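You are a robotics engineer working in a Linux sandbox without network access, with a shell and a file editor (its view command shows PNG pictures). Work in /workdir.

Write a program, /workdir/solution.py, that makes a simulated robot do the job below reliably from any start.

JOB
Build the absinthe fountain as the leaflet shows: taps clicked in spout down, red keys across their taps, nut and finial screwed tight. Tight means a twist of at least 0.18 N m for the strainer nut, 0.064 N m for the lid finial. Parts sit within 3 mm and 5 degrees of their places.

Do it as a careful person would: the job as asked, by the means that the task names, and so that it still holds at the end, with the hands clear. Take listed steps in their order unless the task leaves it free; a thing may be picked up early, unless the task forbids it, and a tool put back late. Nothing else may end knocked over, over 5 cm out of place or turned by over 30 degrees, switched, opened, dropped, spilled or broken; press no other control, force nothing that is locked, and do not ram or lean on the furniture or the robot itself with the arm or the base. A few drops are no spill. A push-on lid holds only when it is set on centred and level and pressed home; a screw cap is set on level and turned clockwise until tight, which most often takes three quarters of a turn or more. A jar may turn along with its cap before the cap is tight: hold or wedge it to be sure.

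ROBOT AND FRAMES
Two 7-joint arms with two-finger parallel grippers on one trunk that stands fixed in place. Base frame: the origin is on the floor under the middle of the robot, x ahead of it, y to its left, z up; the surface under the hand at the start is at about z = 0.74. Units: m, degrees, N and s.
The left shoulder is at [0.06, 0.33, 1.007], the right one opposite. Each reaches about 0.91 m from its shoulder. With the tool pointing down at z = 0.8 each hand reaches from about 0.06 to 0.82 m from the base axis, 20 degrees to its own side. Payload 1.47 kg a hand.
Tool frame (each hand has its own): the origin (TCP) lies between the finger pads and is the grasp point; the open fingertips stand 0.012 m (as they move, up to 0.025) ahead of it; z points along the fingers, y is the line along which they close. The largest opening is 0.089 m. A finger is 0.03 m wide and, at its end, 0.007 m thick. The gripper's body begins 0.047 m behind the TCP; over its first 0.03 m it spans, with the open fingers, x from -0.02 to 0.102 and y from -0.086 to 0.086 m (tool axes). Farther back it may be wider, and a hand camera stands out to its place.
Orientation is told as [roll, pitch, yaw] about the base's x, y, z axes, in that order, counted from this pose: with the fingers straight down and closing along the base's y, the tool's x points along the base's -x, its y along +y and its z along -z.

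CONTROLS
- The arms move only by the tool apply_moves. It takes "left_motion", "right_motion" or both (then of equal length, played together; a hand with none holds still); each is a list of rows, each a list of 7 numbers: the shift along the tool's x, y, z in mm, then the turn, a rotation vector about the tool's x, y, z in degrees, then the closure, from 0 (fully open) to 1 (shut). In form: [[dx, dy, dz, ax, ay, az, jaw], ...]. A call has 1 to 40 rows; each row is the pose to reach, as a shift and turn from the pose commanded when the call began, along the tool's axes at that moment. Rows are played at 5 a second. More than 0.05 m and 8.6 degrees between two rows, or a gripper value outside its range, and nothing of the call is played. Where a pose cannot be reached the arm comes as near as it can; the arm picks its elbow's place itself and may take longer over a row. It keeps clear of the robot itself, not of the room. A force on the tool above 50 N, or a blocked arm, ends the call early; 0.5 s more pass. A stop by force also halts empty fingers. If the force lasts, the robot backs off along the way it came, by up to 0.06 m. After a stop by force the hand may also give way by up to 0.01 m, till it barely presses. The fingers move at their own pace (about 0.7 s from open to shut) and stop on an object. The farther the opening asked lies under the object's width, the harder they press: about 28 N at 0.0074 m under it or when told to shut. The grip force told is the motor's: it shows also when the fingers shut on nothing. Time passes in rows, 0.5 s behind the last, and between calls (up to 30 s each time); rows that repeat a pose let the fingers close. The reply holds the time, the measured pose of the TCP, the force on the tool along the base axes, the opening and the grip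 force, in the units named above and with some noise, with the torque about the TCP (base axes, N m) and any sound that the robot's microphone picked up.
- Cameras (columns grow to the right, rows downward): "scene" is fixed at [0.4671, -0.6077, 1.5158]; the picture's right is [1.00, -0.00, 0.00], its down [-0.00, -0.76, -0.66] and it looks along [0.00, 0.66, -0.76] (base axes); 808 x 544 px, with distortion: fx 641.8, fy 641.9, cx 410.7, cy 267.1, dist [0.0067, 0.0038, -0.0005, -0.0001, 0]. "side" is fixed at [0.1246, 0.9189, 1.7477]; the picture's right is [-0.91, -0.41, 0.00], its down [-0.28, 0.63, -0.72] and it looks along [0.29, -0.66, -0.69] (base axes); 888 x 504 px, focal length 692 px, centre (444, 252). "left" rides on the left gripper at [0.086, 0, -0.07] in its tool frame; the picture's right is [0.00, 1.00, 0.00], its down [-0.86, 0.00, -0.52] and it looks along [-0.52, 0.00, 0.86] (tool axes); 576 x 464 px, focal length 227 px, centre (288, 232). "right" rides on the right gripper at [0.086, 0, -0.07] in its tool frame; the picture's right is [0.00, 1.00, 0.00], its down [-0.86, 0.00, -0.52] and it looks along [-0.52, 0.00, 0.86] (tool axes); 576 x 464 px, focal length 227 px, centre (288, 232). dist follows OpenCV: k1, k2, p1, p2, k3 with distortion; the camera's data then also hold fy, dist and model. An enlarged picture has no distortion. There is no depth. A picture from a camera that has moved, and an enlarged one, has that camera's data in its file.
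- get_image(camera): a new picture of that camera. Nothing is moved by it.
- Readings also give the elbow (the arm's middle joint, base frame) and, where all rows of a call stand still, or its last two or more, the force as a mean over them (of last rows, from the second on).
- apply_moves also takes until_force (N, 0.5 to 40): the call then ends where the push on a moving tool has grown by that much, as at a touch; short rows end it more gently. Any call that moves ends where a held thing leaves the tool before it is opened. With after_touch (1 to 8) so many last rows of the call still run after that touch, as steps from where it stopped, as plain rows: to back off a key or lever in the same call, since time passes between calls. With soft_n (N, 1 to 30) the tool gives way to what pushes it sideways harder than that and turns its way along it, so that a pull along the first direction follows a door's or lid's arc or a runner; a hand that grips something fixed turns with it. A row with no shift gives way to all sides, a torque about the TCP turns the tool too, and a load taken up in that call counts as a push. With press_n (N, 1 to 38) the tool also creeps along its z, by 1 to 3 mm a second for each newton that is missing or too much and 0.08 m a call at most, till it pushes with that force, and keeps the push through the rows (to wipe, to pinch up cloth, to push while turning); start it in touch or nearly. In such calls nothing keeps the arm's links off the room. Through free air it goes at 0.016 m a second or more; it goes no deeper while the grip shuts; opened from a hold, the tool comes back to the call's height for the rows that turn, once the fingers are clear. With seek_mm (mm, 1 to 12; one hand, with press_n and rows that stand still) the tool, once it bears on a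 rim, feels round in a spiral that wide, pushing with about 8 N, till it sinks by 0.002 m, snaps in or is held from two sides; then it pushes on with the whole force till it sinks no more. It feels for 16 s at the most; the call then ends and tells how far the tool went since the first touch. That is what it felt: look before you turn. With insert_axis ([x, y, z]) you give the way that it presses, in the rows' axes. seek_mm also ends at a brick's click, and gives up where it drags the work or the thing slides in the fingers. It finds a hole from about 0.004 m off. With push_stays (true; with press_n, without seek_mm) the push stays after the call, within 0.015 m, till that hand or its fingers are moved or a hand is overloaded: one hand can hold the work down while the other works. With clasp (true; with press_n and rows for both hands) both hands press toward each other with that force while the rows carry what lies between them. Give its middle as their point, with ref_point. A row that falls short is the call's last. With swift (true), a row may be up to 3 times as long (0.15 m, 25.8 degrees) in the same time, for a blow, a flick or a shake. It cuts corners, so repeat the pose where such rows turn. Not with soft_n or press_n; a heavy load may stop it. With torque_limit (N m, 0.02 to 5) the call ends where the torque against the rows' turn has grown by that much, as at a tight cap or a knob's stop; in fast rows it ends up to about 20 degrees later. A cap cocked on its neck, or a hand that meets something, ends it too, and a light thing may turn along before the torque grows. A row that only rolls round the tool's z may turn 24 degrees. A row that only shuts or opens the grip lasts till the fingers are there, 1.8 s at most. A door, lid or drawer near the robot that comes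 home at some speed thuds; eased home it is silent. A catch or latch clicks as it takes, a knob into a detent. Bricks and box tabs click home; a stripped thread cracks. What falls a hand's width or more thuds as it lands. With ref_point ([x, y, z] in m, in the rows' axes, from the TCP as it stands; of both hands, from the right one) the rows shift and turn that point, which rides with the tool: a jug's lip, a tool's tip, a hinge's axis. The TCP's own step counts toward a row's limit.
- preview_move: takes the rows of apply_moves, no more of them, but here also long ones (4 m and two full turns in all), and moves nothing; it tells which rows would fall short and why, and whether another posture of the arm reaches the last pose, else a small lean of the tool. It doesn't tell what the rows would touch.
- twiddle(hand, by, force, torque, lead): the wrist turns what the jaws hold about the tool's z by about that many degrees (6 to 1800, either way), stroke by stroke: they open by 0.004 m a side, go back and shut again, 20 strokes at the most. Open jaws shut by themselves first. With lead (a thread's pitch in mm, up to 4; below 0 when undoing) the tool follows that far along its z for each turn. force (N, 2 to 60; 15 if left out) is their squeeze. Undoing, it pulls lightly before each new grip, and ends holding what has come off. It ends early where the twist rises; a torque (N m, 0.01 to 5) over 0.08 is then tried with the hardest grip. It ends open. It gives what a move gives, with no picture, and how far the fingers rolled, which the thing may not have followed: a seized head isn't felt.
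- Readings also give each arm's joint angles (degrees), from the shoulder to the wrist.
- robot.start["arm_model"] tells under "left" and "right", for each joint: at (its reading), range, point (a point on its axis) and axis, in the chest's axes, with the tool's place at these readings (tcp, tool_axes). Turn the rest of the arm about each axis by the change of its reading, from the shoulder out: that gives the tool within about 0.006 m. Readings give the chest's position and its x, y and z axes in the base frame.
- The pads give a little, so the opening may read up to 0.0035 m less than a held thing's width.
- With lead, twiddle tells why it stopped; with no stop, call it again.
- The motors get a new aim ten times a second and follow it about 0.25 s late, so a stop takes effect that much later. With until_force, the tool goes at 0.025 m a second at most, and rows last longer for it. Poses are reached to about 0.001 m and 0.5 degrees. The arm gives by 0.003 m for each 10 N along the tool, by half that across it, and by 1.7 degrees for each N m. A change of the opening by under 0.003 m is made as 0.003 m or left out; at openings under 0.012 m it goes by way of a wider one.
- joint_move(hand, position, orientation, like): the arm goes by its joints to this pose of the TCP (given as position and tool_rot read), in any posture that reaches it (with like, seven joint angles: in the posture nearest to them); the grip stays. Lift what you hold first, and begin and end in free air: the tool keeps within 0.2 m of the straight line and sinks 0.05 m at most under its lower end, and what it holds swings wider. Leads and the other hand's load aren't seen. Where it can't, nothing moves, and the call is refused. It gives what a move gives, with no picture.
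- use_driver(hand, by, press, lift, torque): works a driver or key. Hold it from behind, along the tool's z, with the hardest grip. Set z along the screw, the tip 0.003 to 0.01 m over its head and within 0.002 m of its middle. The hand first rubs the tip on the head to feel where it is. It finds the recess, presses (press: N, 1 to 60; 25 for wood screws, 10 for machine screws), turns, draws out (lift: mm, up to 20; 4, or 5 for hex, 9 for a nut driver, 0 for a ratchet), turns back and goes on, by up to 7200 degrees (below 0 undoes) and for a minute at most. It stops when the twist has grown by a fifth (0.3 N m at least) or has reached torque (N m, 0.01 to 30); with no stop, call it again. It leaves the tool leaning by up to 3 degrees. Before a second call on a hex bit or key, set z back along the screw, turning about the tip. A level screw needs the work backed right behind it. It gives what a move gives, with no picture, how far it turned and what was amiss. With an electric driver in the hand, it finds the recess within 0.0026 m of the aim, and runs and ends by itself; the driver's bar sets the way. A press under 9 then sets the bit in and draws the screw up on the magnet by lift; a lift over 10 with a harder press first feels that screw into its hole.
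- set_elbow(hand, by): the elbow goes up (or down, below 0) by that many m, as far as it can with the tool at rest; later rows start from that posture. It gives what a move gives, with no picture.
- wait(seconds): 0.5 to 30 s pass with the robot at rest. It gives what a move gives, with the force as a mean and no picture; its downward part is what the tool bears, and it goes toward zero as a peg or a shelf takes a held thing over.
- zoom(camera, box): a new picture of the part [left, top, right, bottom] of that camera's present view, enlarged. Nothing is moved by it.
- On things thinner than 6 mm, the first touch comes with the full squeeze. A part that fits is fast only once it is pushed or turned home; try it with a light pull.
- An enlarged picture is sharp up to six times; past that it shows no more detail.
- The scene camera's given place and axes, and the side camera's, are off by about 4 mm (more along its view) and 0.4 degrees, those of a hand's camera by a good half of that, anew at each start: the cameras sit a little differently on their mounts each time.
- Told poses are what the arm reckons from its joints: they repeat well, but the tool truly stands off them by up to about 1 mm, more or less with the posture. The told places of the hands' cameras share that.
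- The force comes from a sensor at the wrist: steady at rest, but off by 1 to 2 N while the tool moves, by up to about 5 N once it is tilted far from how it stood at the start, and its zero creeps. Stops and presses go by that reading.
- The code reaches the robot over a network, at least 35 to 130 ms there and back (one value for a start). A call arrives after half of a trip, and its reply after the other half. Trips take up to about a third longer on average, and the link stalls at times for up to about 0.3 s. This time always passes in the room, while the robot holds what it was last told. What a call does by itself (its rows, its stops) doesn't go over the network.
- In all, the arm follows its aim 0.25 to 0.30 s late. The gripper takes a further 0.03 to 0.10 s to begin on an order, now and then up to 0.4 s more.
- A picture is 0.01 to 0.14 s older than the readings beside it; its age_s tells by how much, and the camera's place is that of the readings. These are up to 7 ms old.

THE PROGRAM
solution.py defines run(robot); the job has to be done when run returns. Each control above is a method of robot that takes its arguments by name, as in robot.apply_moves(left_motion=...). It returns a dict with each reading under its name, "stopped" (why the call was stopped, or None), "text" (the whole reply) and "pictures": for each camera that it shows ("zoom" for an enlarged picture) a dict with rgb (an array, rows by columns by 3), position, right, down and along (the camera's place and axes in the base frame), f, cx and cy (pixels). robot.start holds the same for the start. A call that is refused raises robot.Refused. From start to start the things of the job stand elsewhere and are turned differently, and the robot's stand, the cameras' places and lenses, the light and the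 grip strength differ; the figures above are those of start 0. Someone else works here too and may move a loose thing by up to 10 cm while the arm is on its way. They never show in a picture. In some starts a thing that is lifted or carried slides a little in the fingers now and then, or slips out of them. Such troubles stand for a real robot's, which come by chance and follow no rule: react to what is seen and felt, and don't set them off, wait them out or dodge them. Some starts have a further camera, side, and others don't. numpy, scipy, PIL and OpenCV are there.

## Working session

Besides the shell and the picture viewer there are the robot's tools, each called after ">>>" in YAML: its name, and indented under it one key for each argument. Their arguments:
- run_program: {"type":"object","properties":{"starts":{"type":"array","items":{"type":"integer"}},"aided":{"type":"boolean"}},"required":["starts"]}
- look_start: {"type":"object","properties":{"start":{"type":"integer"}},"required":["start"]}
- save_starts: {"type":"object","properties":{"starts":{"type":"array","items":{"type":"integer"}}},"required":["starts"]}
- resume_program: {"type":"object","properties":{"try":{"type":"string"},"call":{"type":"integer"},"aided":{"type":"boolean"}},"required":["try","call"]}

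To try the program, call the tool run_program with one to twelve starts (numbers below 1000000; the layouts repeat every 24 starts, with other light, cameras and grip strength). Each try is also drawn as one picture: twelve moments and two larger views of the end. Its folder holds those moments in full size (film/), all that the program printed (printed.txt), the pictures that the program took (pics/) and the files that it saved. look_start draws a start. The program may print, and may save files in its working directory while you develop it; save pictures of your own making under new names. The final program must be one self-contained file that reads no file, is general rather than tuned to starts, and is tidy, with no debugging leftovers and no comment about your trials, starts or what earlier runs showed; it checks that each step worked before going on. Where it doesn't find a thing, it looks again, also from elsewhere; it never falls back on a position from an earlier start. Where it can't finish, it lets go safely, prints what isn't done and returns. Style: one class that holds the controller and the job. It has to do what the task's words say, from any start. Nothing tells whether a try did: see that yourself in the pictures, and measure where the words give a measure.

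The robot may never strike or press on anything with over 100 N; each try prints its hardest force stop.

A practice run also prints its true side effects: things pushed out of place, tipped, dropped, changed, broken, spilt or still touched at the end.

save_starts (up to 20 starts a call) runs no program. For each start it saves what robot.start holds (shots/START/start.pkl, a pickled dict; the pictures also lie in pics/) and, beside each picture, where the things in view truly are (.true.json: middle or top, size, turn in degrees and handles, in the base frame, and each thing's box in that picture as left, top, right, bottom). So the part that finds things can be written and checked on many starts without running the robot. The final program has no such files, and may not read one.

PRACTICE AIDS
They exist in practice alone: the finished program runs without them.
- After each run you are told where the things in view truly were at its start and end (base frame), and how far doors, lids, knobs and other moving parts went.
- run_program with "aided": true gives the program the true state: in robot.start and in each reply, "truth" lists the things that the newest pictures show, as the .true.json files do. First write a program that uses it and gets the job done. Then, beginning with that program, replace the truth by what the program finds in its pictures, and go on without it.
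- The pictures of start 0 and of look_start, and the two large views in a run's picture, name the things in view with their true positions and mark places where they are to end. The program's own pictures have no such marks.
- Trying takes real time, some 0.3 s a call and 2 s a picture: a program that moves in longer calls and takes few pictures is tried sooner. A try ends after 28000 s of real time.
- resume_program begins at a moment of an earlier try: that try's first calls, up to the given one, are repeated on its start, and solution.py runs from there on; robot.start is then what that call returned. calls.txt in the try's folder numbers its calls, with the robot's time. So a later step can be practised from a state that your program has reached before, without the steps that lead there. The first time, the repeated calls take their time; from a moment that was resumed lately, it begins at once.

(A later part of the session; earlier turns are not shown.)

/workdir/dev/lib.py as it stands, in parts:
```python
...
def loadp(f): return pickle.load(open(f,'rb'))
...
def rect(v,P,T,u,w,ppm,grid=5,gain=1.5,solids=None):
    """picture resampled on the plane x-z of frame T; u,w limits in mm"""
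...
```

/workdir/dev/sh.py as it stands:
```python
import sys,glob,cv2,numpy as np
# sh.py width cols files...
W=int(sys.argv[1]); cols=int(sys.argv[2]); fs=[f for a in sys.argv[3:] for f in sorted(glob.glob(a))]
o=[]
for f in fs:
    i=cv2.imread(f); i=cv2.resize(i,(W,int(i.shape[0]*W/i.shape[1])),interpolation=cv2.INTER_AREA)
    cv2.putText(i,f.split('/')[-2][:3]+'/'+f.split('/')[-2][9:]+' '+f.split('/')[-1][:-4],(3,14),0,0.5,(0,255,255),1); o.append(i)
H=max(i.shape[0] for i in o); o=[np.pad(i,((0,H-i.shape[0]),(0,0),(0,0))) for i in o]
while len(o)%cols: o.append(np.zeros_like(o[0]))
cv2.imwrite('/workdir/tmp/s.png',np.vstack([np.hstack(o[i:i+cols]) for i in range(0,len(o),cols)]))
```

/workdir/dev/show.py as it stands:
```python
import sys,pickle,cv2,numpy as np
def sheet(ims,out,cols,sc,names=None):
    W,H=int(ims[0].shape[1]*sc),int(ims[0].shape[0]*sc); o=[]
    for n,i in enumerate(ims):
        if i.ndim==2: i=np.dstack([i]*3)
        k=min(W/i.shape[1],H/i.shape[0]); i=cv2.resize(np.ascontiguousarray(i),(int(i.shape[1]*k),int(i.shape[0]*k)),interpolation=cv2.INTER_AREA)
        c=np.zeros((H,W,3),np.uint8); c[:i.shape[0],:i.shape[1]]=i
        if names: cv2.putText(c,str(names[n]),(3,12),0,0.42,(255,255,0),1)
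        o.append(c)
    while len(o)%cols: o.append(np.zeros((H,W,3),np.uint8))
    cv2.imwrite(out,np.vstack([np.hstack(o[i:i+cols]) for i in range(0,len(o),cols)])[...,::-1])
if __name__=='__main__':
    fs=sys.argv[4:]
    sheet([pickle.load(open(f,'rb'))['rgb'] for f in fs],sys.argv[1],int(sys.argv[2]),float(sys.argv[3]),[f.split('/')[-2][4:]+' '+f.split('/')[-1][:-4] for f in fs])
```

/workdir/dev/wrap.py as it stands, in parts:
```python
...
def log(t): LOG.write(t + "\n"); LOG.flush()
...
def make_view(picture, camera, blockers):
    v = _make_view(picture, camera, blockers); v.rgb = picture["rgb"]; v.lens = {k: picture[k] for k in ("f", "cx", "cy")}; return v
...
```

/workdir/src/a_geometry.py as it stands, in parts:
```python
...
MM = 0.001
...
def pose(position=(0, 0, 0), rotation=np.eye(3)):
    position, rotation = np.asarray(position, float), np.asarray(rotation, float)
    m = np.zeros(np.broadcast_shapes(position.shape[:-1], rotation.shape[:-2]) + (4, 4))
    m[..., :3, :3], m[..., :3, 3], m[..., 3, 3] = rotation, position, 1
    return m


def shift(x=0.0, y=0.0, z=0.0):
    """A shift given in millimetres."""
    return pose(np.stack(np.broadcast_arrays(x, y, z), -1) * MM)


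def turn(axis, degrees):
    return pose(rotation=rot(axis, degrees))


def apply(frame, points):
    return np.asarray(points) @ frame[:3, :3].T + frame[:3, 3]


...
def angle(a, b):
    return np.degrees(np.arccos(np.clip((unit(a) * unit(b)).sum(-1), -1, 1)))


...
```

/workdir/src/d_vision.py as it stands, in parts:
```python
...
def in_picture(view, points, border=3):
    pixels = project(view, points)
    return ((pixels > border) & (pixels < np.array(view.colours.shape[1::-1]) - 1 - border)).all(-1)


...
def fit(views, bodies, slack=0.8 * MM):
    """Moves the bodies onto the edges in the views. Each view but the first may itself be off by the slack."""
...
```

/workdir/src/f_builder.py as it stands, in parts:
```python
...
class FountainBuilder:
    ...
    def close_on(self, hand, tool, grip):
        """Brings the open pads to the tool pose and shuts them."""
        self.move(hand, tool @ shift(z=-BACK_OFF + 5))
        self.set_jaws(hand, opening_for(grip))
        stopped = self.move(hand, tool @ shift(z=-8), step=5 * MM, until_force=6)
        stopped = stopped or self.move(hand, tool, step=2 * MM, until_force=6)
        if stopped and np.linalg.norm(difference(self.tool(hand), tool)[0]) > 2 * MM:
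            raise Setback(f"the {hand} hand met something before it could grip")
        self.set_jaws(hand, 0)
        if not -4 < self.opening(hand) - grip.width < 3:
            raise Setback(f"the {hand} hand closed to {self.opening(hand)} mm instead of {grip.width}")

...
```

```bash
cd /workdir; cat > dev/lg.py <<'E'
import sys,re,glob
# lg.py run_start from to : compact log
f=glob.glob(f'/workdir/runs/{sys.argv[1]}/log.txt')[0]; a,b=int(sys.argv[2]),int(sys.argv[3]); n=0; opt=sys.argv[4] if len(sys.argv)>4 else ''
for l in open(f):
    m=re.match(r'#(\d+)',l)
    if m: n=int(m.group(1))
    if a<=n<=b and ('j' in opt or ' joint ' not in l or 'stop' in l or 'REF' in l) and not ('s' in opt and m and 'heard' not in l and 'REF' not in l):
        l=re.sub(r"stopped in row (\d+) \((\w)\w+ hand\): ",r"STOP\1 ",l); l=l.replace("the force on the tool changed by as mu","force").replace("apply ","").replace("-0.0,","0,").replace("0.0,","0,") if 0 else l.replace("the force on the tool changed by as mu","force").replace("apply ","")
        l=re.sub(r"(?<![\d.])-?0\.0(?=[,\]])","0",l); l=re.sub(r",'insert_axis': \[.*?\]","",l)
        if 'r' not in opt: l=re.sub(r"\[\(\d+,\[.*\]\)\] ","",l)
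        print(l.rstrip().replace("'","").replace("until_force","uf")[:260])
E
python3 dev/lg.py 041_start1 118 230
```

```text
== take tap at [ 0.409 -0.006  0.764] w=6 right lean 15 cost 1.8 -> right lean 15 cost 1.1
#127 228.3  r p=[399.1,-7.0,835.6] r=[-0.1,14.9,0.2] F=[-0.7,-0.5,0.4] M=[0.05,-0.09,-0.03] w=50.1
   m0129_14_tap q=0.65/237 d=[-2.7,-0.2,0.2] r=[0,0,0.2]
   m0129_15_tap q=0.27/205 d=[1.4,-0.9,0] r=[0,0,0.1]
#130 230.5  r p=[394.8,-7.1,831.6] r=[-0.1,14.9,0.2] F=[-0.6,-0.4,0.5] M=[0.05,-0.08,-0.03] w=50.1
#131 231.9  r p=[394.9,-7.4,831.6] r=[-0.1,14.9,0.4] F=[-0.6,-0.2,0.5] M=[0.02,-0.09,-0.01] w=20.1
#132 234.6 {uf: 6} r p=[382.4,-7.7,785.8] r=[-0.1,14.9,0.5] F=[-0.9,-0.2,0.5] M=[0.03,-0.14,-0.01] w=20.1
#133 235.9 {uf: 6} r p=[381.0,-7.4,778.2] r=[-0.1,14.9,0.5] F=[-0.1,-0.2,0.5] M=[0.03,-0.02,-0.01] w=20.1
#134 237.1  r p=[381.0,-7.5,778.1] r=[-0.1,14.9,0.5] F=[-0.1,-0.3,0.5] M=[0.02,-0.03,-0.02] w=6.0
#135 239.3  r p=[380.7,-7.3,823.1] r=[-0.1,14.9,0.5] F=[-0.7,-0.1,0.1] M=[0,-0.1,-0.03] w=6.0
#139 248.2 {uf: 4} r p=[735.6,-58.4,905.7] r=[-0.1,15.1,-179.4] F=[0.4,-0.2,0.4] M=[0.02,0.08,0.02] w=6.0
   m0149_16_tap q=0.69/584 d=[-0.3,-2.3,0] r=[0,0,-0.4] q=0.57/402 d=[-0.7,0.1,-0.8] r=[0.1,0.1,0.5]
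#150 262.9  r p=[734.7,-61.7,905.9] r=[-0.1,15.1,179.6] F=[0.1,-0.5,-0.1] M=[0.07,0,0.02] w=6.0
#151 264.9 {uf: 3} r p=[721.2,-60.9,906.2] r=[-0.1,15.1,179.6] F=[0.1,-0.6,1.0] M=[0.11,0.1,0.03] w=6.0
   m0155_17_foot q=0.54/46 d=[0.3,-0.4,0.1] r=[0,0,0]
#156 272.9  l p=[602.0,1.7,940.2] r=[-0.1,80.0,105.4] F=[0.8,0.3,0.4] M=[-0.01,0.05,-0.13] w=88.8
#157 274.4  l p=[602.0,1.7,940.2] r=[-0.2,80.0,105.4] F=[0.4,0.1,0.5] M=[0.02,0.04,-0.07] w=20.7
#158 277.0 {uf: 6} l p=[614.6,-43.2,932.3] r=[-0.1,80.0,105.4] F=[0.7,0.4,0.2] M=[-0.03,0.04,-0.11] w=20.7
#159 278.4 {uf: 6} l p=[617.5,-50.2,931.0] r=[-0.2,80.0,105.3] F=[0.4,-0.2,0.5] M=[0.03,0.05,-0.06] w=20.7
#160 279.7  l p=[617.3,-50.3,931.0] r=[-0.2,80.0,105.3] F=[-0.4,0,0.4] M=[-0.03,0.02,-0.08] w=7.2
#161 280.7  l p=[617.3,-50.3,931.0] r=[-0.2,80.0,105.3] F=[0,-0.2,0.5] M=[0.01,0.08,-0.17] w=7.2 | r p=[720.5,-60.7,905.9] r=[0,15.1,179.6] F=[0.3,-0.8,0.5] M=[0.06,0.07,0.06] w=6.0
#162 281.6  l p=[617.3,-50.3,931.0] r=[-0.1,80.0,105.3] F=[-3.0,0.4,1.0] M=[0.04,0.04,-0.06] w=7.2 | r p=[719.1,-60.9,905.9] r=[-0.1,15.1,179.6] F=[0.4,-0.5,0.4] M=[0.09,0.09,0.03] w=6.0
#163 282.6  l p=[617.3,-50.3,931.0] r=[-0.1,80.0,105.4] F=[-2.6,0.7,0.9] M=[0,0.04,-0.12] w=7.2 | r p=[719.2,-61.0,905.9] r=[-0.1,15.1,179.6] F=[0.5,-0.5,0.4] M=[0.09,0.09,0.03] w=6.0
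#164 283.6  l p=[617.3,-50.3,931.0] r=[0,80.0,105.4] F=[-5.3,2.4,1.5] M=[-0.01,0.03,-0.09] w=7.2 | r p=[718.4,-61.3,906.3] r=[-0.1,15.3,179.5] F=[2.8,-0.2,0.3] M=[0.11,0.03,0] w=6.0
#165 284.5  l p=[617.3,-50.3,931.0] r=[0,80.0,105.4] F=[-6.2,1.5,1.9] M=[0,0.02,-0.02] w=7.2 | r p=[718.3,-61.4,906.5] r=[-0.1,15.4,179.5] F=[5.0,0.4,-0.2] M=[0.12,-0.01,-0.03] w=6.0
#166 285.5  l p=[617.4,-50.3,931.0] r=[0.2,80.0,105.5] F=[-8.3,3.7,2.3] M=[0.22,0.07,-0.13] w=7.2 | r p=[718.3,-61.7,906.8] r=[-0.1,15.5,179.4] F=[6.3,0.5,-0.6] M=[0.12,-0.04,-0.02] w=6.0
#167 286.5  l p=[617.4,-50.4,931.0] r=[0.3,80.0,105.5] F=[-8.5,3.1,2.8] M=[-0.19,0.11,-0.13] w=7.2 | r p=[718.1,-61.7,906.7] r=[-0.1,15.6,179.4] F=[9.4,0.8,-0.6] M=[0.11,-0.08,-0.04] w=6.0
#168 287.4  l p=[617.4,-50.3,931.0] r=[0.4,80.0,105.5] F=[-11.5,3.9,3.2] M=[0.12,0.08,-0.1] w=7.2 | r p=[718.1,-61.9,907.0] r=[-0.1,15.7,179.3] F=[10.9,0.8,-0.6] M=[0.09,-0.03,-0.02] w=6.0
#169 288.4  l p=[617.4,-50.4,931.0] r=[0.4,80.0,105.5] F=[-11.7,4.3,3.3] M=[0.1,0.1,-0.13] w=7.2 | r p=[718.1,-62.8,907.5] r=[-0.1,16.0,179.2] F=[13.9,1.5,-1.7] M=[0.08,-0.19,-0.06] w=6.0
#170 289.4  l p=[617.6,-50.6,931.0] r=[0.5,79.9,105.5] F=[-13.7,5.8,3.9] M=[0.05,0.09,-0.16] w=7.2 | r p=[718.2,-63.1,907.6] r=[-0.1,16.0,179.2] F=[14.0,1.0,-1.6] M=[0.13,-0.2,-0.04] w=6.0
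#171 290.3  l p=[617.6,-50.5,931.0] r=[0.5,79.9,105.4] F=[-14.5,5.5,3.9] M=[0.04,0.07,-0.2] w=7.2 | r p=[717.8,-63.4,908.3] r=[-0.1,16.3,179.1] F=[17.2,1.4,-1.7] M=[0.1,-0.24,-0.08] w=6.0
#172 291.3  l p=[617.7,-51.0,931.0] r=[0.6,79.8,105.4] F=[-16.7,6.9,4.7] M=[0.12,0.07,-0.18] w=7.2 | r p=[717.9,-64.2,908.5] r=[-0.1,16.5,179.1] F=[18.8,1.2,-2.0] M=[0.1,-0.34,-0.08] w=6.0
#173 292.2  l p=[617.6,-51.0,931.0] r=[0.5,79.8,105.4] F=[-17.1,6.8,4.8] M=[0.13,0.05,-0.16] w=7.2 | r p=[717.7,-64.5,908.7] r=[-0.1,16.6,179.0] F=[20.2,1.3,-1.4] M=[0.09,-0.35,-0.09] w=6.0
#174 293.2  l p=[617.8,-51.5,931.2] r=[0.9,79.7,105.6] F=[-19.1,7.6,5.8] M=[0.24,0.09,-0.24] w=7.2 | r p=[717.5,-65.1,909.1] r=[-0.1,16.7,179.0] F=[21.6,0.8,-1.6] M=[0.11,-0.44,-0.08] w=6.0
#175 294.1  l p=[617.8,-51.5,931.2] r=[0.9,79.7,105.6] F=[-19.2,7.7,5.7] M=[0.22,0.09,-0.23] w=7.2 | r p=[717.4,-65.0,909.0] r=[-0.1,16.7,179.0] F=[21.5,0.8,-1.5] M=[0.1,-0.43,-0.07] w=6.0
#176 295.1  l p=[617.6,-51.7,931.3] r=[0.8,79.7,105.3] F=[-21.0,8.0,7.3] M=[0.27,0.11,-0.23] w=7.2 | r p=[716.6,-65.1,908.7] r=[-0.1,16.9,179.0] F=[24.4,1.3,-2.3] M=[0.11,-0.48,-0.05] w=6.0  heard: snap
#177 296.1  l p=[617.5,-51.2,931.1] r=[1.0,79.9,105.8] F=[-16.0,7.3,5.6] M=[0.11,0.11,-0.2] w=7.2 | r p=[716.9,-64.1,907.9] r=[0,16.2,179.3] F=[14.1,0.2,-1.0] M=[0.06,-0.31,0.01] w=6.0
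#178 297.0  l p=[617.2,-51.0,931.0] r=[0.5,80.0,105.4] F=[-10.5,3.9,4.4] M=[0.09,0.15,-0.18] w=7.2 | r p=[716.7,-62.7,906.8] r=[0,15.8,179.5] F=[8.1,-0.6,-0.4] M=[0.05,-0.12,0.07] w=6.0
#179 298.0  l p=[617.1,-51.0,931.0] r=[0.4,80.0,105.4] F=[-5.9,1.9,1.3] M=[-0.07,0.06,-0.23] w=7.2 | r p=[716.7,-62.6,906.5] r=[0,15.6,179.5] F=[6.3,-0.4,-0.3] M=[0.05,-0.1,0.04] w=6.0
#180 299.0  l p=[617.1,-51.0,931.0] r=[0.3,80.0,105.3] F=[-5.2,2.9,1.4] M=[-0.05,0.07,-0.28] w=7.2 | r p=[716.8,-61.9,906.1] r=[0,15.3,179.7] F=[3.1,-1.3,0.7] M=[0.04,-0.01,0.09] w=6.0
#181 300.5  l p=[617.2,-51.0,931.0] r=[0.3,80.0,105.3] F=[0.4,0.3,0.2] M=[-0.02,0.04,-0.07] w=20.7
#182 302.7  l p=[603.3,6.8,940.6] r=[0.4,80.0,106.0] F=[0.6,0,0] M=[-0.05,0.04,-0.08] w=20.7
#183 303.9  r p=[716.4,-61.0,905.4] r=[0,15.3,179.7] F=[0.3,-0.8,0.7] M=[0.12,0.07,0.02] w=20.1
#184 306.0  r p=[700.4,-60.9,963.4] r=[0,15.3,179.7] F=[0.3,-0.5,0.7] M=[0.08,0.07,0.01] w=20.1
   m0188_18_tap q=0.73/432 d=[1.3,-0.3,0.8] r=[0.4,0.4,-0.7]
== tap seated, off by [-1.3  0.3  0.8] mm [-0.4 -0.4 -0.7] deg, quality 0.73
== step tap at call 188 clock 308.2 real 339 cpu 50
== take tap at [0.407 0.15  0.764] w=6 left lean 0 cost 1.5 -> left lean 0 cost 1.0
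#197 333.2  l p=[376.4,149.8,837.1] r=[-0.1,-0.2,-179.9] F=[0.2,0.5,0.3] M=[-0.1,0.03,-0.01] w=50.1
   m0199_19_tap q=0.60/198 d=[-0.9,0.2,0.5] r=[0,0,0.5]
   m0199_20_tap q=0.18/207 d=[-0.1,-4.3,0] r=[0,0,-3.1]
#200 335.4  l p=[375.3,149.4,832.3] r=[-0.1,-0.2,-179.4] F=[0.6,0.5,0.4] M=[-0.1,0.08,0] w=50.1
#201 336.8  l p=[375.2,149.3,832.4] r=[-0.1,-0.2,-179.4] F=[0.5,0.8,0.2] M=[-0.14,0.08,0] w=20.1
#202 339.4 {uf: 6} l p=[375.1,149.5,786.1] r=[-0.1,-0.2,-179.4] F=[0.5,0.1,0.2] M=[-0.05,0.07,0] w=20.1
#203 340.8 {uf: 6} l p=[375.3,149.4,777.7] r=[-0.1,-0.2,-179.4] F=[0.1,0,0.1] M=[-0.03,0.02,0] w=20.1
#204 342.1  l p=[375.3,149.5,777.7] r=[-0.1,-0.2,-179.4] F=[0.1,0.6,0.2] M=[-0.09,0.01,0.01] w=6.0
#205 344.3  l p=[375.8,149.4,822.8] r=[-0.1,-0.2,-179.4] F=[0.2,0,-0.8] M=[-0.01,0.05,0] w=6.0
#208 350.1 {uf: 4} l p=[619.4,60.5,904.3] r=[0,0,90.0] F=[0.5,0.3,-0.3] M=[-0.04,0.08,0] w=6.0
#214 359.3  r p=[545.3,-79.6,937.3] r=[63.7,14.9,-62.4] F=[1.4,0.4,2.2] M=[-0.19,0.32,0.08] w=88.8
   m0221_21_tap q=0.69/495 d=[0.1,0.3,-0.2] r=[0,0,-0.7] q=0.68/539 d=[0.1,0,0] r=[1.2,-0.1,0]
#222 369.0  l p=[620.6,58.7,904.6] r=[0.1,1.1,89.5] F=[0.5,0.7,-0.5] M=[-0.1,0.07,0] w=6.0
#223 370.8 {uf: 3} l p=[621.1,52.7,903.8] r=[0.1,1.1,89.5] F=[0.1,0.3,-0.2] M=[-0.04,0.03,-0.01] w=6.0 STOP6 forcech
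Traceback (most recent call last):
  File "solution.py", line 1642, in run
    try: main(b)
         ~~~~^^^
  File "solution.py", line 1636, in main
    def main(b): b.build()
                 ~~~~~~~^^
  File "solution.py", line 1569, in build
    self.step(kind)
    ~~~~~~~~~^^^^^^
  File "solution.py", line 1634, in step
    super().step(kind)
    ~~~~~~~~~~~~^^^^^^
  File "solution.py", line 1562, in step
    self.click_in(self.seats(kind))
    ~~~~~~~~~~~~~^^^^^^^^^^^^^^^^^^
  File "solution.py", line 1513, in click_in
    raise Setback("the tap doesnt enter its socket")
<run_path>.Setback: the tap doesnt enter its socket
```

```bash
cd /workdir; python3 dev/sh.py 1900 1 runs/041_start1/m0221*.jpg runs/041_start1/m0149*.jpg; python3 dev/lg.py 041_start4 120 400 s | cut -c1-200
```

```text
== take tap at [0.429 0.148 0.765] w=6 left lean 15 cost 1.9 -> left lean 15 cost 1.0
   m0132_15_tap q=0.65/232 d=[-3.1,-1.3,0.2] r=[0,0,-0.4]
   m0132_16_tap q=0.27/205 d=[-1.4,-1.6,0] r=[0,0,1.2]
   m0152_17_tap q=0.68/845 d=[-1.1,0.4,0.4] r=[0,0,0.8] q=0.55/372 d=[-1.1,0.1,-1.4] r=[0.3,-0.3,-0.2]
   m0158_18_foot q=0.67/46 d=[-0.2,-0.8,0] r=[0,0,0]
#186 313.0  l p=[712.8,98.8,911.0] r=[0.5,16.7,-177.4] F=[30.3,-0.9,-2.4] M=[-0.04,-0.58,0.01] w=6.0 | r p=[616.9,83.1,931.4] r=[1.8,-79.5,76.0] F=[-30.2,-10.0,8.7] M=[-0.38,0.17,0.29] w=7.2  heard: s
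   m0198_19_tap q=0.74/392 d=[0,0.6,1.2] r=[0.1,0.5,-0.9]
== tap seated, off by [-0.1 -0.7  1.2] mm [-0.1 -0.4 -0.9] deg, quality 0.74
== step tap at call 198 clock 326.6 real 356 cpu 48
== take tap at [0.429 0.252 0.765] w=6 right lean 15 cost 2.0 -> right lean 15 cost 1.0
   m0209_20_tap q=0.67/255 d=[-3.2,-1.6,-0.7] r=[0,0,0.6]
   m0209_21_tap q=0.27/210 d=[-4.4,-2.8,-0.2] r=[0,0,7.2]
   m0229_22_tap q=0.67/499 d=[-1.7,1.1,-0.4] r=[0,0,-0.9] q=0.58/329 d=[0.1,0.9,-0.1] r=[-0.5,-0.4,-0.2]
   m0234_23_foot q=0.63/45 d=[0.1,0.2,0.1] r=[0,0,0]
#263 428.7  l p=[620.4,91.9,935.6] r=[-0.6,-0.3,-177.5] F=[-5.6,19.4,5.9] M=[0.03,0.07,-0.08] w=7.6 | r p=[624.0,-10.7,905.1] r=[0.6,-14.3,90.6] F=[-4.7,-23.2,1.2] M=[-0.43,0.02,0.26] w=6.4  heard: sn
   m0275_24_tap q=0.77/461 d=[1.3,0,0.7] r=[0.1,0.9,0.4]
== tap seated, off by [-0.  -1.3  0.7] mm [ 0.9 -0.1  0.4] deg, quality 0.77
== step tap at call 275 clock 442.7 real 545 cpu 63
== take tap at [0.429 0.304 0.765] w=6 left lean 0 cost 2.0 -> left lean 0 cost 0.8
   m0283_25_tap q=0.60/207 d=[-0.7,-1.5,0.3] r=[0,0,0.3]
   m0283_26_tap q=0.22/201 d=[-1.9,-3.8,0.1] r=[0,0,6.2]
   m0304_27_tap q=0.72/575 d=[0.9,1.2,0.4] r=[0,0,0.5] q=0.62/583 d=[-0.1,0.5,-1.0] r=[0.2,-0.4,0.2]
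   m0310_28_foot q=0.62/69 d=[2.1,-0.2,0.1] r=[0,0,0]
   m0357_29_tap q=0.57/315 d=[1.7,-4.0,-1.5] r=[-0.2,-0.5,1.3]
== tap seated, off by [ 4.   1.6 -1.5] mm [ 0.5 -0.3  1.3] deg, quality 0.57
== step tap at call 357 clock 556.6 real 710 cpu 74
== take tap at [0.429 0.2   0.765] w=6 right lean 30 cost 1.9 -> right lean 30 cost 1.1
   m0371_30_tap q=0.68/255 d=[-3.0,-1.8,-1.1] r=[0,0,-0.2]
   m0371_31_tap q=0.24/230 d=[-2.2,-2.5,-0.2] r=[0,0,3.2]
   m0389_32_tap q=0.29/496 d=[2.1,-0.9,-0.6] r=[0,0,0.8] q=0.68/380 d=[0.6,0.4,0.7] r=[-0.4,0.5,0]
Traceback (most recent call last):
  File "solution.py", line 1642, in run
    try: main(b)
         ~~~~^^^
  File "solution.py", line 1636, in main
    def main(b): b.build()
                 ~~~~~~~^^
  File "solution.py", line 1569, in build
    self.step(kind)
    ~~~~~~~~~^^^^^^
  File "solution.py", line 1634, in step
    super().step(kind)
    ~~~~~~~~~~~~^^^^^^
  File "solution.py", line 1562, in step
    self.click_in(self.seats(kind))
    ~~~~~~~~~~~~~^^^^^^^^^^^^^^^^^^
  File "solution.py", line 1510, in click_in
    self.line_up(plan)
    ~~~~~~~~~~~~^^^^^^
  File "solution.py", line 1437, in line_up
    raise Setback(f"the {thing.kind} and the {parent.kind} arent seen as they should be")
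<run_path>.Setback: the tap and the hub arent seen as they should be
```

View /workdir/tmp/s.png

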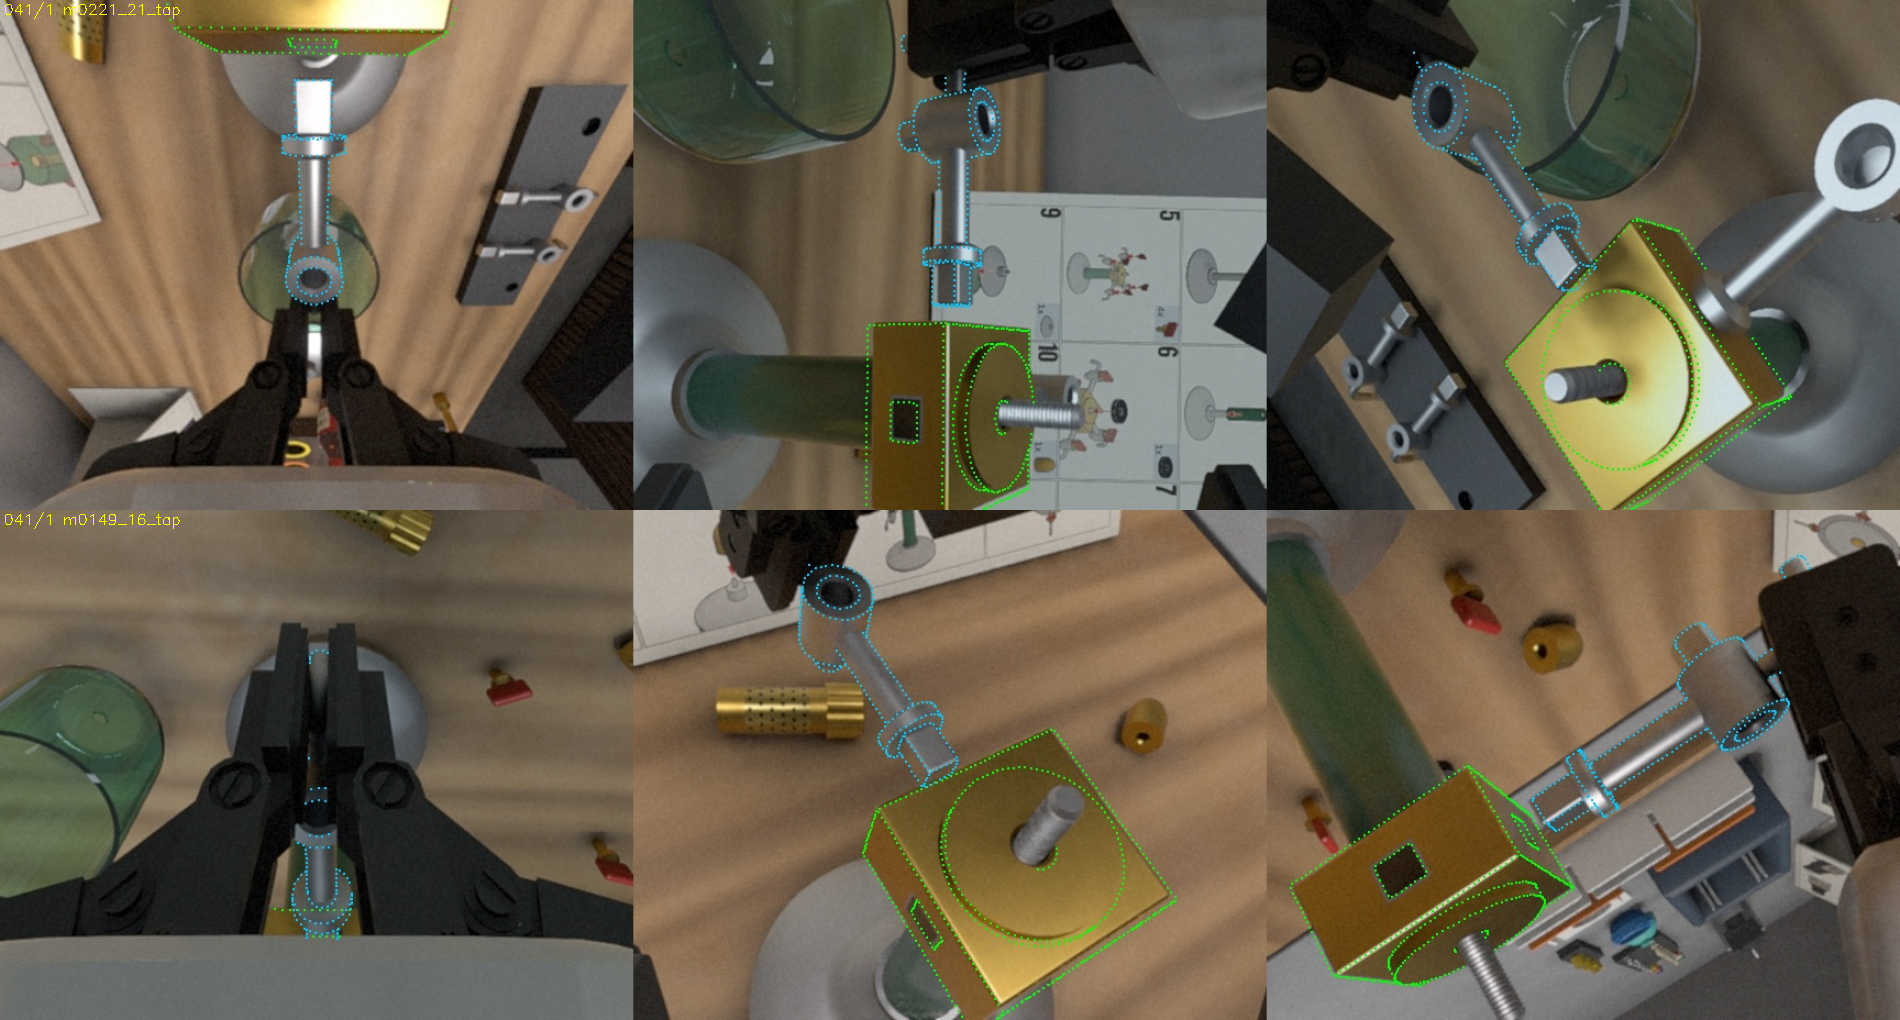

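```bash
cd /workdir; cat >> dev/lib.py <<'E'
def meas(pat,refit=True,solids=None):
    """a saved measurement: views, bodies, pictures"""
    import copy
    V,B=loadp(sorted(glob.glob('/workdir/runs/'+pat+'*.pkl'))[0]); views=[]; Ps=[]
    for v in V:
        P=dict(v['lens'],rgb=cv2.imdecode(v['rgb'],1)); w=make_view(P,v['camera'],v['blockers']); w.hands=v['hands']; views.append(w); Ps.append(P)
    for i,sl in (solids or {}).items(): B[i].solids=sl
    if refit:
        dr=fit(views,B,1.5*MM)
        for w,d in zip(views,dr):
            w.camera=pose(-d)@w.camera; w.eye=w.camera[:3,3]
    return views,B,Ps
E
cat > dev/t3.py <<'E'
from lib import *
ims=[]
for pat in ['041_start1/m0221','041_start1/m0149','041_start4/m0152','041_start4/m0229','041_start4/m0304']:
    V,B,Ps=meas(pat)
    for v,P in zip(V,Ps):
        for a in (0,90,180,270):
            T=B[0].pose@turn(2,a)@shift(0,-27,0); n=-T[:3,1]; c=apply(T,[0,0,.013])
            if angle(n,v.eye-c)<42 and in_picture(v,c[None])[0]: ims.append(rect(v,P,T,(-32,32),(-5,33),9))
print(len(ims)); sheet(ims[:6],'/workdir/tmp/s.png',3,1)
E
python3 dev/t3.py
```

```text
7
```

View /workdir/tmp/s.png

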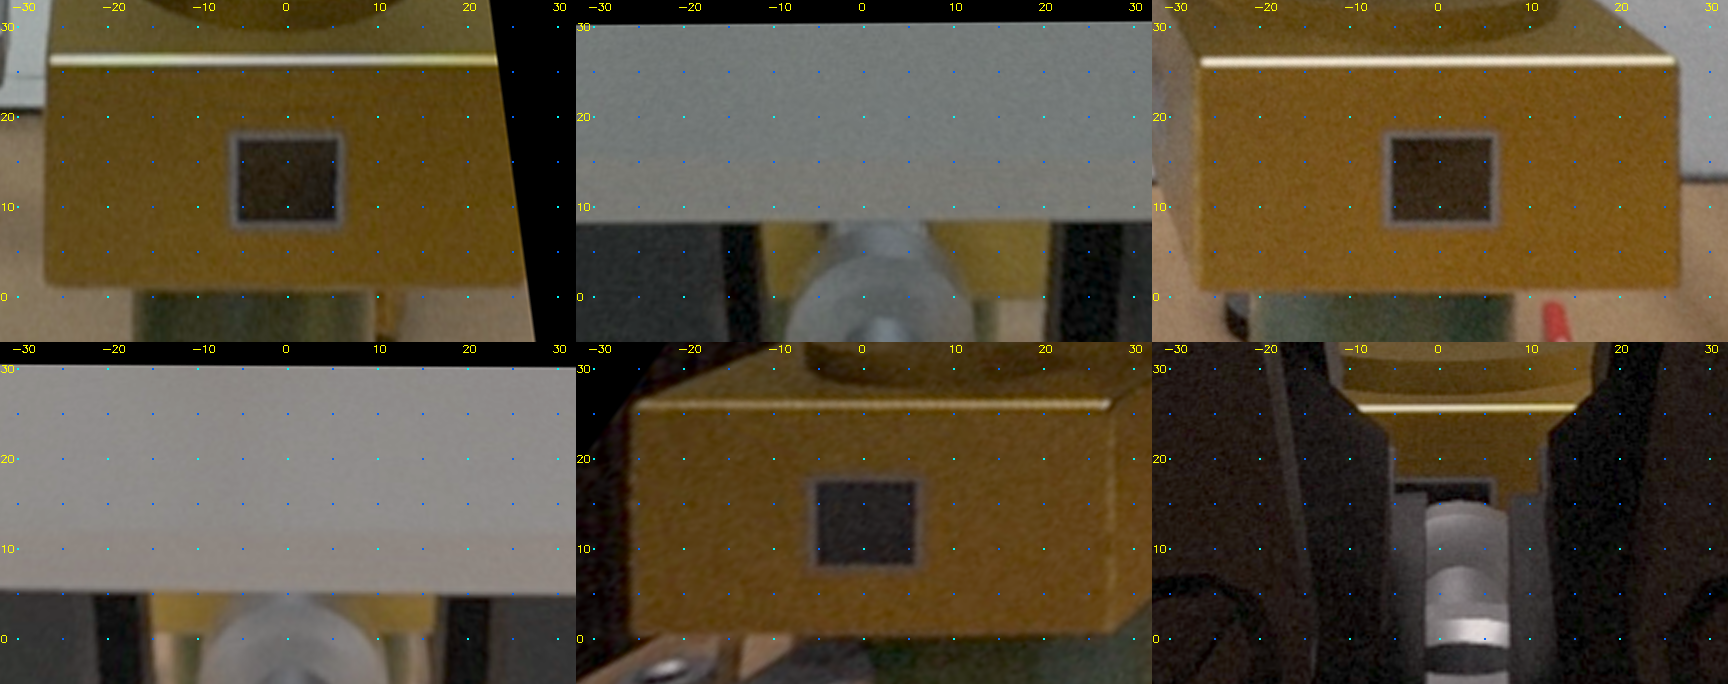

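```bash
cd /workdir; python3 dev/lg.py 041_start4 304 353 | awk 'NR<12 || NR%3==0 || NR>40' | cut -c1-230; python3 dev/sh.py 1500 1 runs/041_start4/m0304*.jpg runs/041_start4/m0357*.jpg runs/041_start4/m0389*.jpg
```

```text
#305 495.9  l p=[616.5,210.4,905.4] r=[0.1,0.3,91.3] F=[-0.6,0.4,-1.0] M=[-0.03,-0.08,-0.01] w=6.0
#306 497.9 {uf: 3} l p=[616.7,197.7,905.0] r=[0.5,0,91.2] F=[-0.5,0,-0.2] M=[0,-0.06,-0.02] w=6.0
   m0310_28_foot q=0.62/69 d=[2.1,-0.2,0.1] r=[0,0,0]
#311 504.4  r p=[565.9,75.8,964.0] r=[0.2,60.2,-163.5] F=[-0.1,0,-0.3] M=[-0.02,-0.04,-0.02] w=88.4
#312 506.1  r p=[565.9,76.2,964.1] r=[0.1,60.2,-163.9] F=[-0.2,-0.1,-0.2] M=[-0.01,-0.05,-0.02] w=21.6
#313 508.7 {uf: 6} r p=[604.8,86.8,940.9] r=[0.2,60.2,-163.9] F=[-0.2,0,0] M=[-0.02,-0.01,-0.03] w=21.6
#314 510.1 {uf: 6} r p=[611.3,89.8,936.8] r=[0.1,60.1,-163.9] F=[-0.3,0,-0.2] M=[-0.02,-0.04,-0.03] w=21.6
#315 511.6  r p=[611.2,90.0,936.9] r=[0.1,60.2,-163.9] F=[-0.4,0.5,-0.2] M=[-0.02,-0.03,-0.03] w=7.2
#316 512.6  l p=[616.9,196.4,905.0] r=[0.5,0,91.2] F=[-0.6,0,-0.7] M=[0,-0.07,-0.01] w=6.0 | r p=[611.2,90.0,936.9] r=[0.1,60.2,-163.9] F=[-0.3,0.7,-0.3] M=[0.01,-0.04,-0.04] w=7.2
#317 513.7  l p=[616.3,195.7,905.1] r=[0.5,0,91.3] F=[0,0.2,-0.7] M=[0.01,-0.07,0.03] w=6.0 | r p=[611.2,90.0,936.9] r=[0.1,60.2,-164.0] F=[-0.5,0.2,-0.2] M=[0,-0.04,-0.03] w=7.2
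#318 514.8  l p=[617.2,195.1,905.2] r=[0.5,0,91.2] F=[-1.0,0.4,-0.4] M=[-0.06,-0.08,-0.04] w=6.0 | r p=[611.2,90.0,936.9] r=[0.1,60.2,-164.0] F=[-0.9,-2.6,-0.2] M=[0.02,-0.04,0] w=7.2
#319 515.8  l p=[616.8,194.4,905.2] r=[0.5,0,91.3] F=[-0.2,0.6,-0.5] M=[0.01,-0.06,0.01] w=6.0 | r p=[611.2,90.0,936.9] r=[0.1,60.2,-164.0] F=[-0.9,-2.8,-0.1] M=[0.01,-0.04,0.01] w=7.2
#322 518.9  l p=[617.6,194.4,905.5] r=[0.5,-0.2,91.3] F=[-1.4,4.5,-0.1] M=[0.05,-0.07,-0.09] w=6.0 | r p=[611.2,90.1,936.9] r=[0.2,60.1,-164.0] F=[-3.7,-6.1,0.9] M=[0.06,-0.07,0.01] w=7.2
#325 522.0  l p=[617.7,194.3,905.6] r=[0.5,-0.3,91.4] F=[-1.5,8.0,0.1] M=[0.06,-0.08,-0.11] w=6.0 | r p=[611.3,90.1,936.9] r=[0.2,60.1,-164.1] F=[-4.5,-8.0,1.0] M=[-0.01,-0.07,0.03] w=7.2
#328 525.2  l p=[618.4,193.8,905.4] r=[0.5,-0.4,91.6] F=[-1.3,10.6,0.3] M=[0.09,-0.05,-0.13] w=6.0 | r p=[611.4,90.2,936.9] r=[0.4,60.0,-164.3] F=[-5.7,-10.9,0.4] M=[0.05,-0.08,-0.01] w=7.2
#331 528.3  l p=[618.8,193.6,905.4] r=[0.5,-0.6,91.7] F=[-1.3,12.8,0.6] M=[0.17,-0.07,-0.13] w=6.0 | r p=[611.5,90.2,936.9] r=[0.5,59.9,-164.4] F=[-6.2,-12.4,0.8] M=[0.03,-0.03,-0.04] w=7.2
#334 531.4  l p=[618.9,193.0,905.3] r=[0.5,-0.7,91.9] F=[-1.4,15.6,0.7] M=[0.15,-0.11,-0.12] w=6.0 | r p=[611.8,89.8,937.0] r=[0.6,59.9,-164.3] F=[-6.7,-14.4,1.0] M=[-0.04,-0.03,-0.03] w=7.2
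#337 534.5  l p=[619.2,191.3,905.0] r=[0.4,-0.8,92.1] F=[-0.2,16.2,0.4] M=[0.22,-0.07,-0.04] w=6.0 | r p=[613.4,88.4,937.0] r=[0.8,59.8,-164.6] F=[-5.4,-17.6,1.1] M=[-0.06,0,-0.07] w=7.2
#340 537.7  l p=[619.5,190.7,905.0] r=[0.6,-1.1,92.2] F=[-1.2,19.4,0.1] M=[0.27,-0.09,-0.05] w=6.0 | r p=[614.0,87.9,937.1] r=[0.8,59.8,-164.7] F=[-5.0,-19.5,1.3] M=[-0.06,-0.01,-0.1] w=7.2
#343 540.8  l p=[619.0,189.8,904.0] r=[0.6,-1.2,92.4] F=[-2.0,20.5,-0.4] M=[0.31,-0.07,0] w=6.0 | r p=[615.4,87.5,937.1] r=[1.0,59.7,-164.8] F=[-3.8,-21.5,1.3] M=[-0.1,0.03,-0.11] w=7.2
#346 543.9  l p=[618.5,189.0,903.4] r=[0.7,-1.3,92.3] F=[-1.2,17.3,-1.5] M=[0.37,-0.06,0.05] w=6.0 | r p=[615.8,87.0,937.1] r=[1.0,59.8,-164.9] F=[-2.2,-19.6,0.9] M=[-0.1,0.01,-0.18] w=7.2
#348 546.0  l p=[618.3,188.9,903.4] r=[0.7,-1.0,91.9] F=[-1.1,11.7,-1.5] M=[0.34,-0.05,0.02] w=6.0 | r p=[615.7,86.6,936.9] r=[0.8,59.9,-164.8] F=[-0.1,-14.5,-0.2] M=[-0.06,0.02,-0.18] w=7.2
#349 547.0  l p=[618.0,189.1,903.8] r=[0.6,-0.8,91.8] F=[0.2,8.7,-1.8] M=[0.32,0.03,0.05] w=6.0 | r p=[615.6,86.5,936.9] r=[0.7,59.9,-164.6] F=[2.8,-11.2,-0.9] M=[-0.05,0.02,-0.14] w=7.2
#350 548.3  r p=[613.4,93.4,937.0] r=[0.3,59.9,-164.3] F=[3.2,-4.7,-1.7] M=[-0.07,-0.15,-0.01] w=22.0
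#351 550.5  r p=[560.8,83.3,967.9] r=[-0.3,59.9,-164.5] F=[0,-0.3,-0.3] M=[0,-0.03,0.01] w=20.8
#352 552.2  l p=[618.1,186.5,905.0] r=[0.5,-0.4,91.6] F=[-0.4,0.2,-0.5] M=[-0.03,-0.04,-0.01] w=20.0
#353 554.4  l p=[617.3,182.3,965.1] r=[0.4,0.3,91.1] F=[-0.1,0.3,-0.1] M=[-0.04,0,-0.02] w=20.0
   m0357_29_tap q=0.57/315 d=[1.7,-4.0,-1.5] r=[-0.2,-0.5,1.3]
== tap seated, off by [ 4.   1.6 -1.5] mm [ 0.5 -0.3  1.3] deg, quality 0.57
== step tap at call 357 clock 556.6 real 710 cpu 74
```

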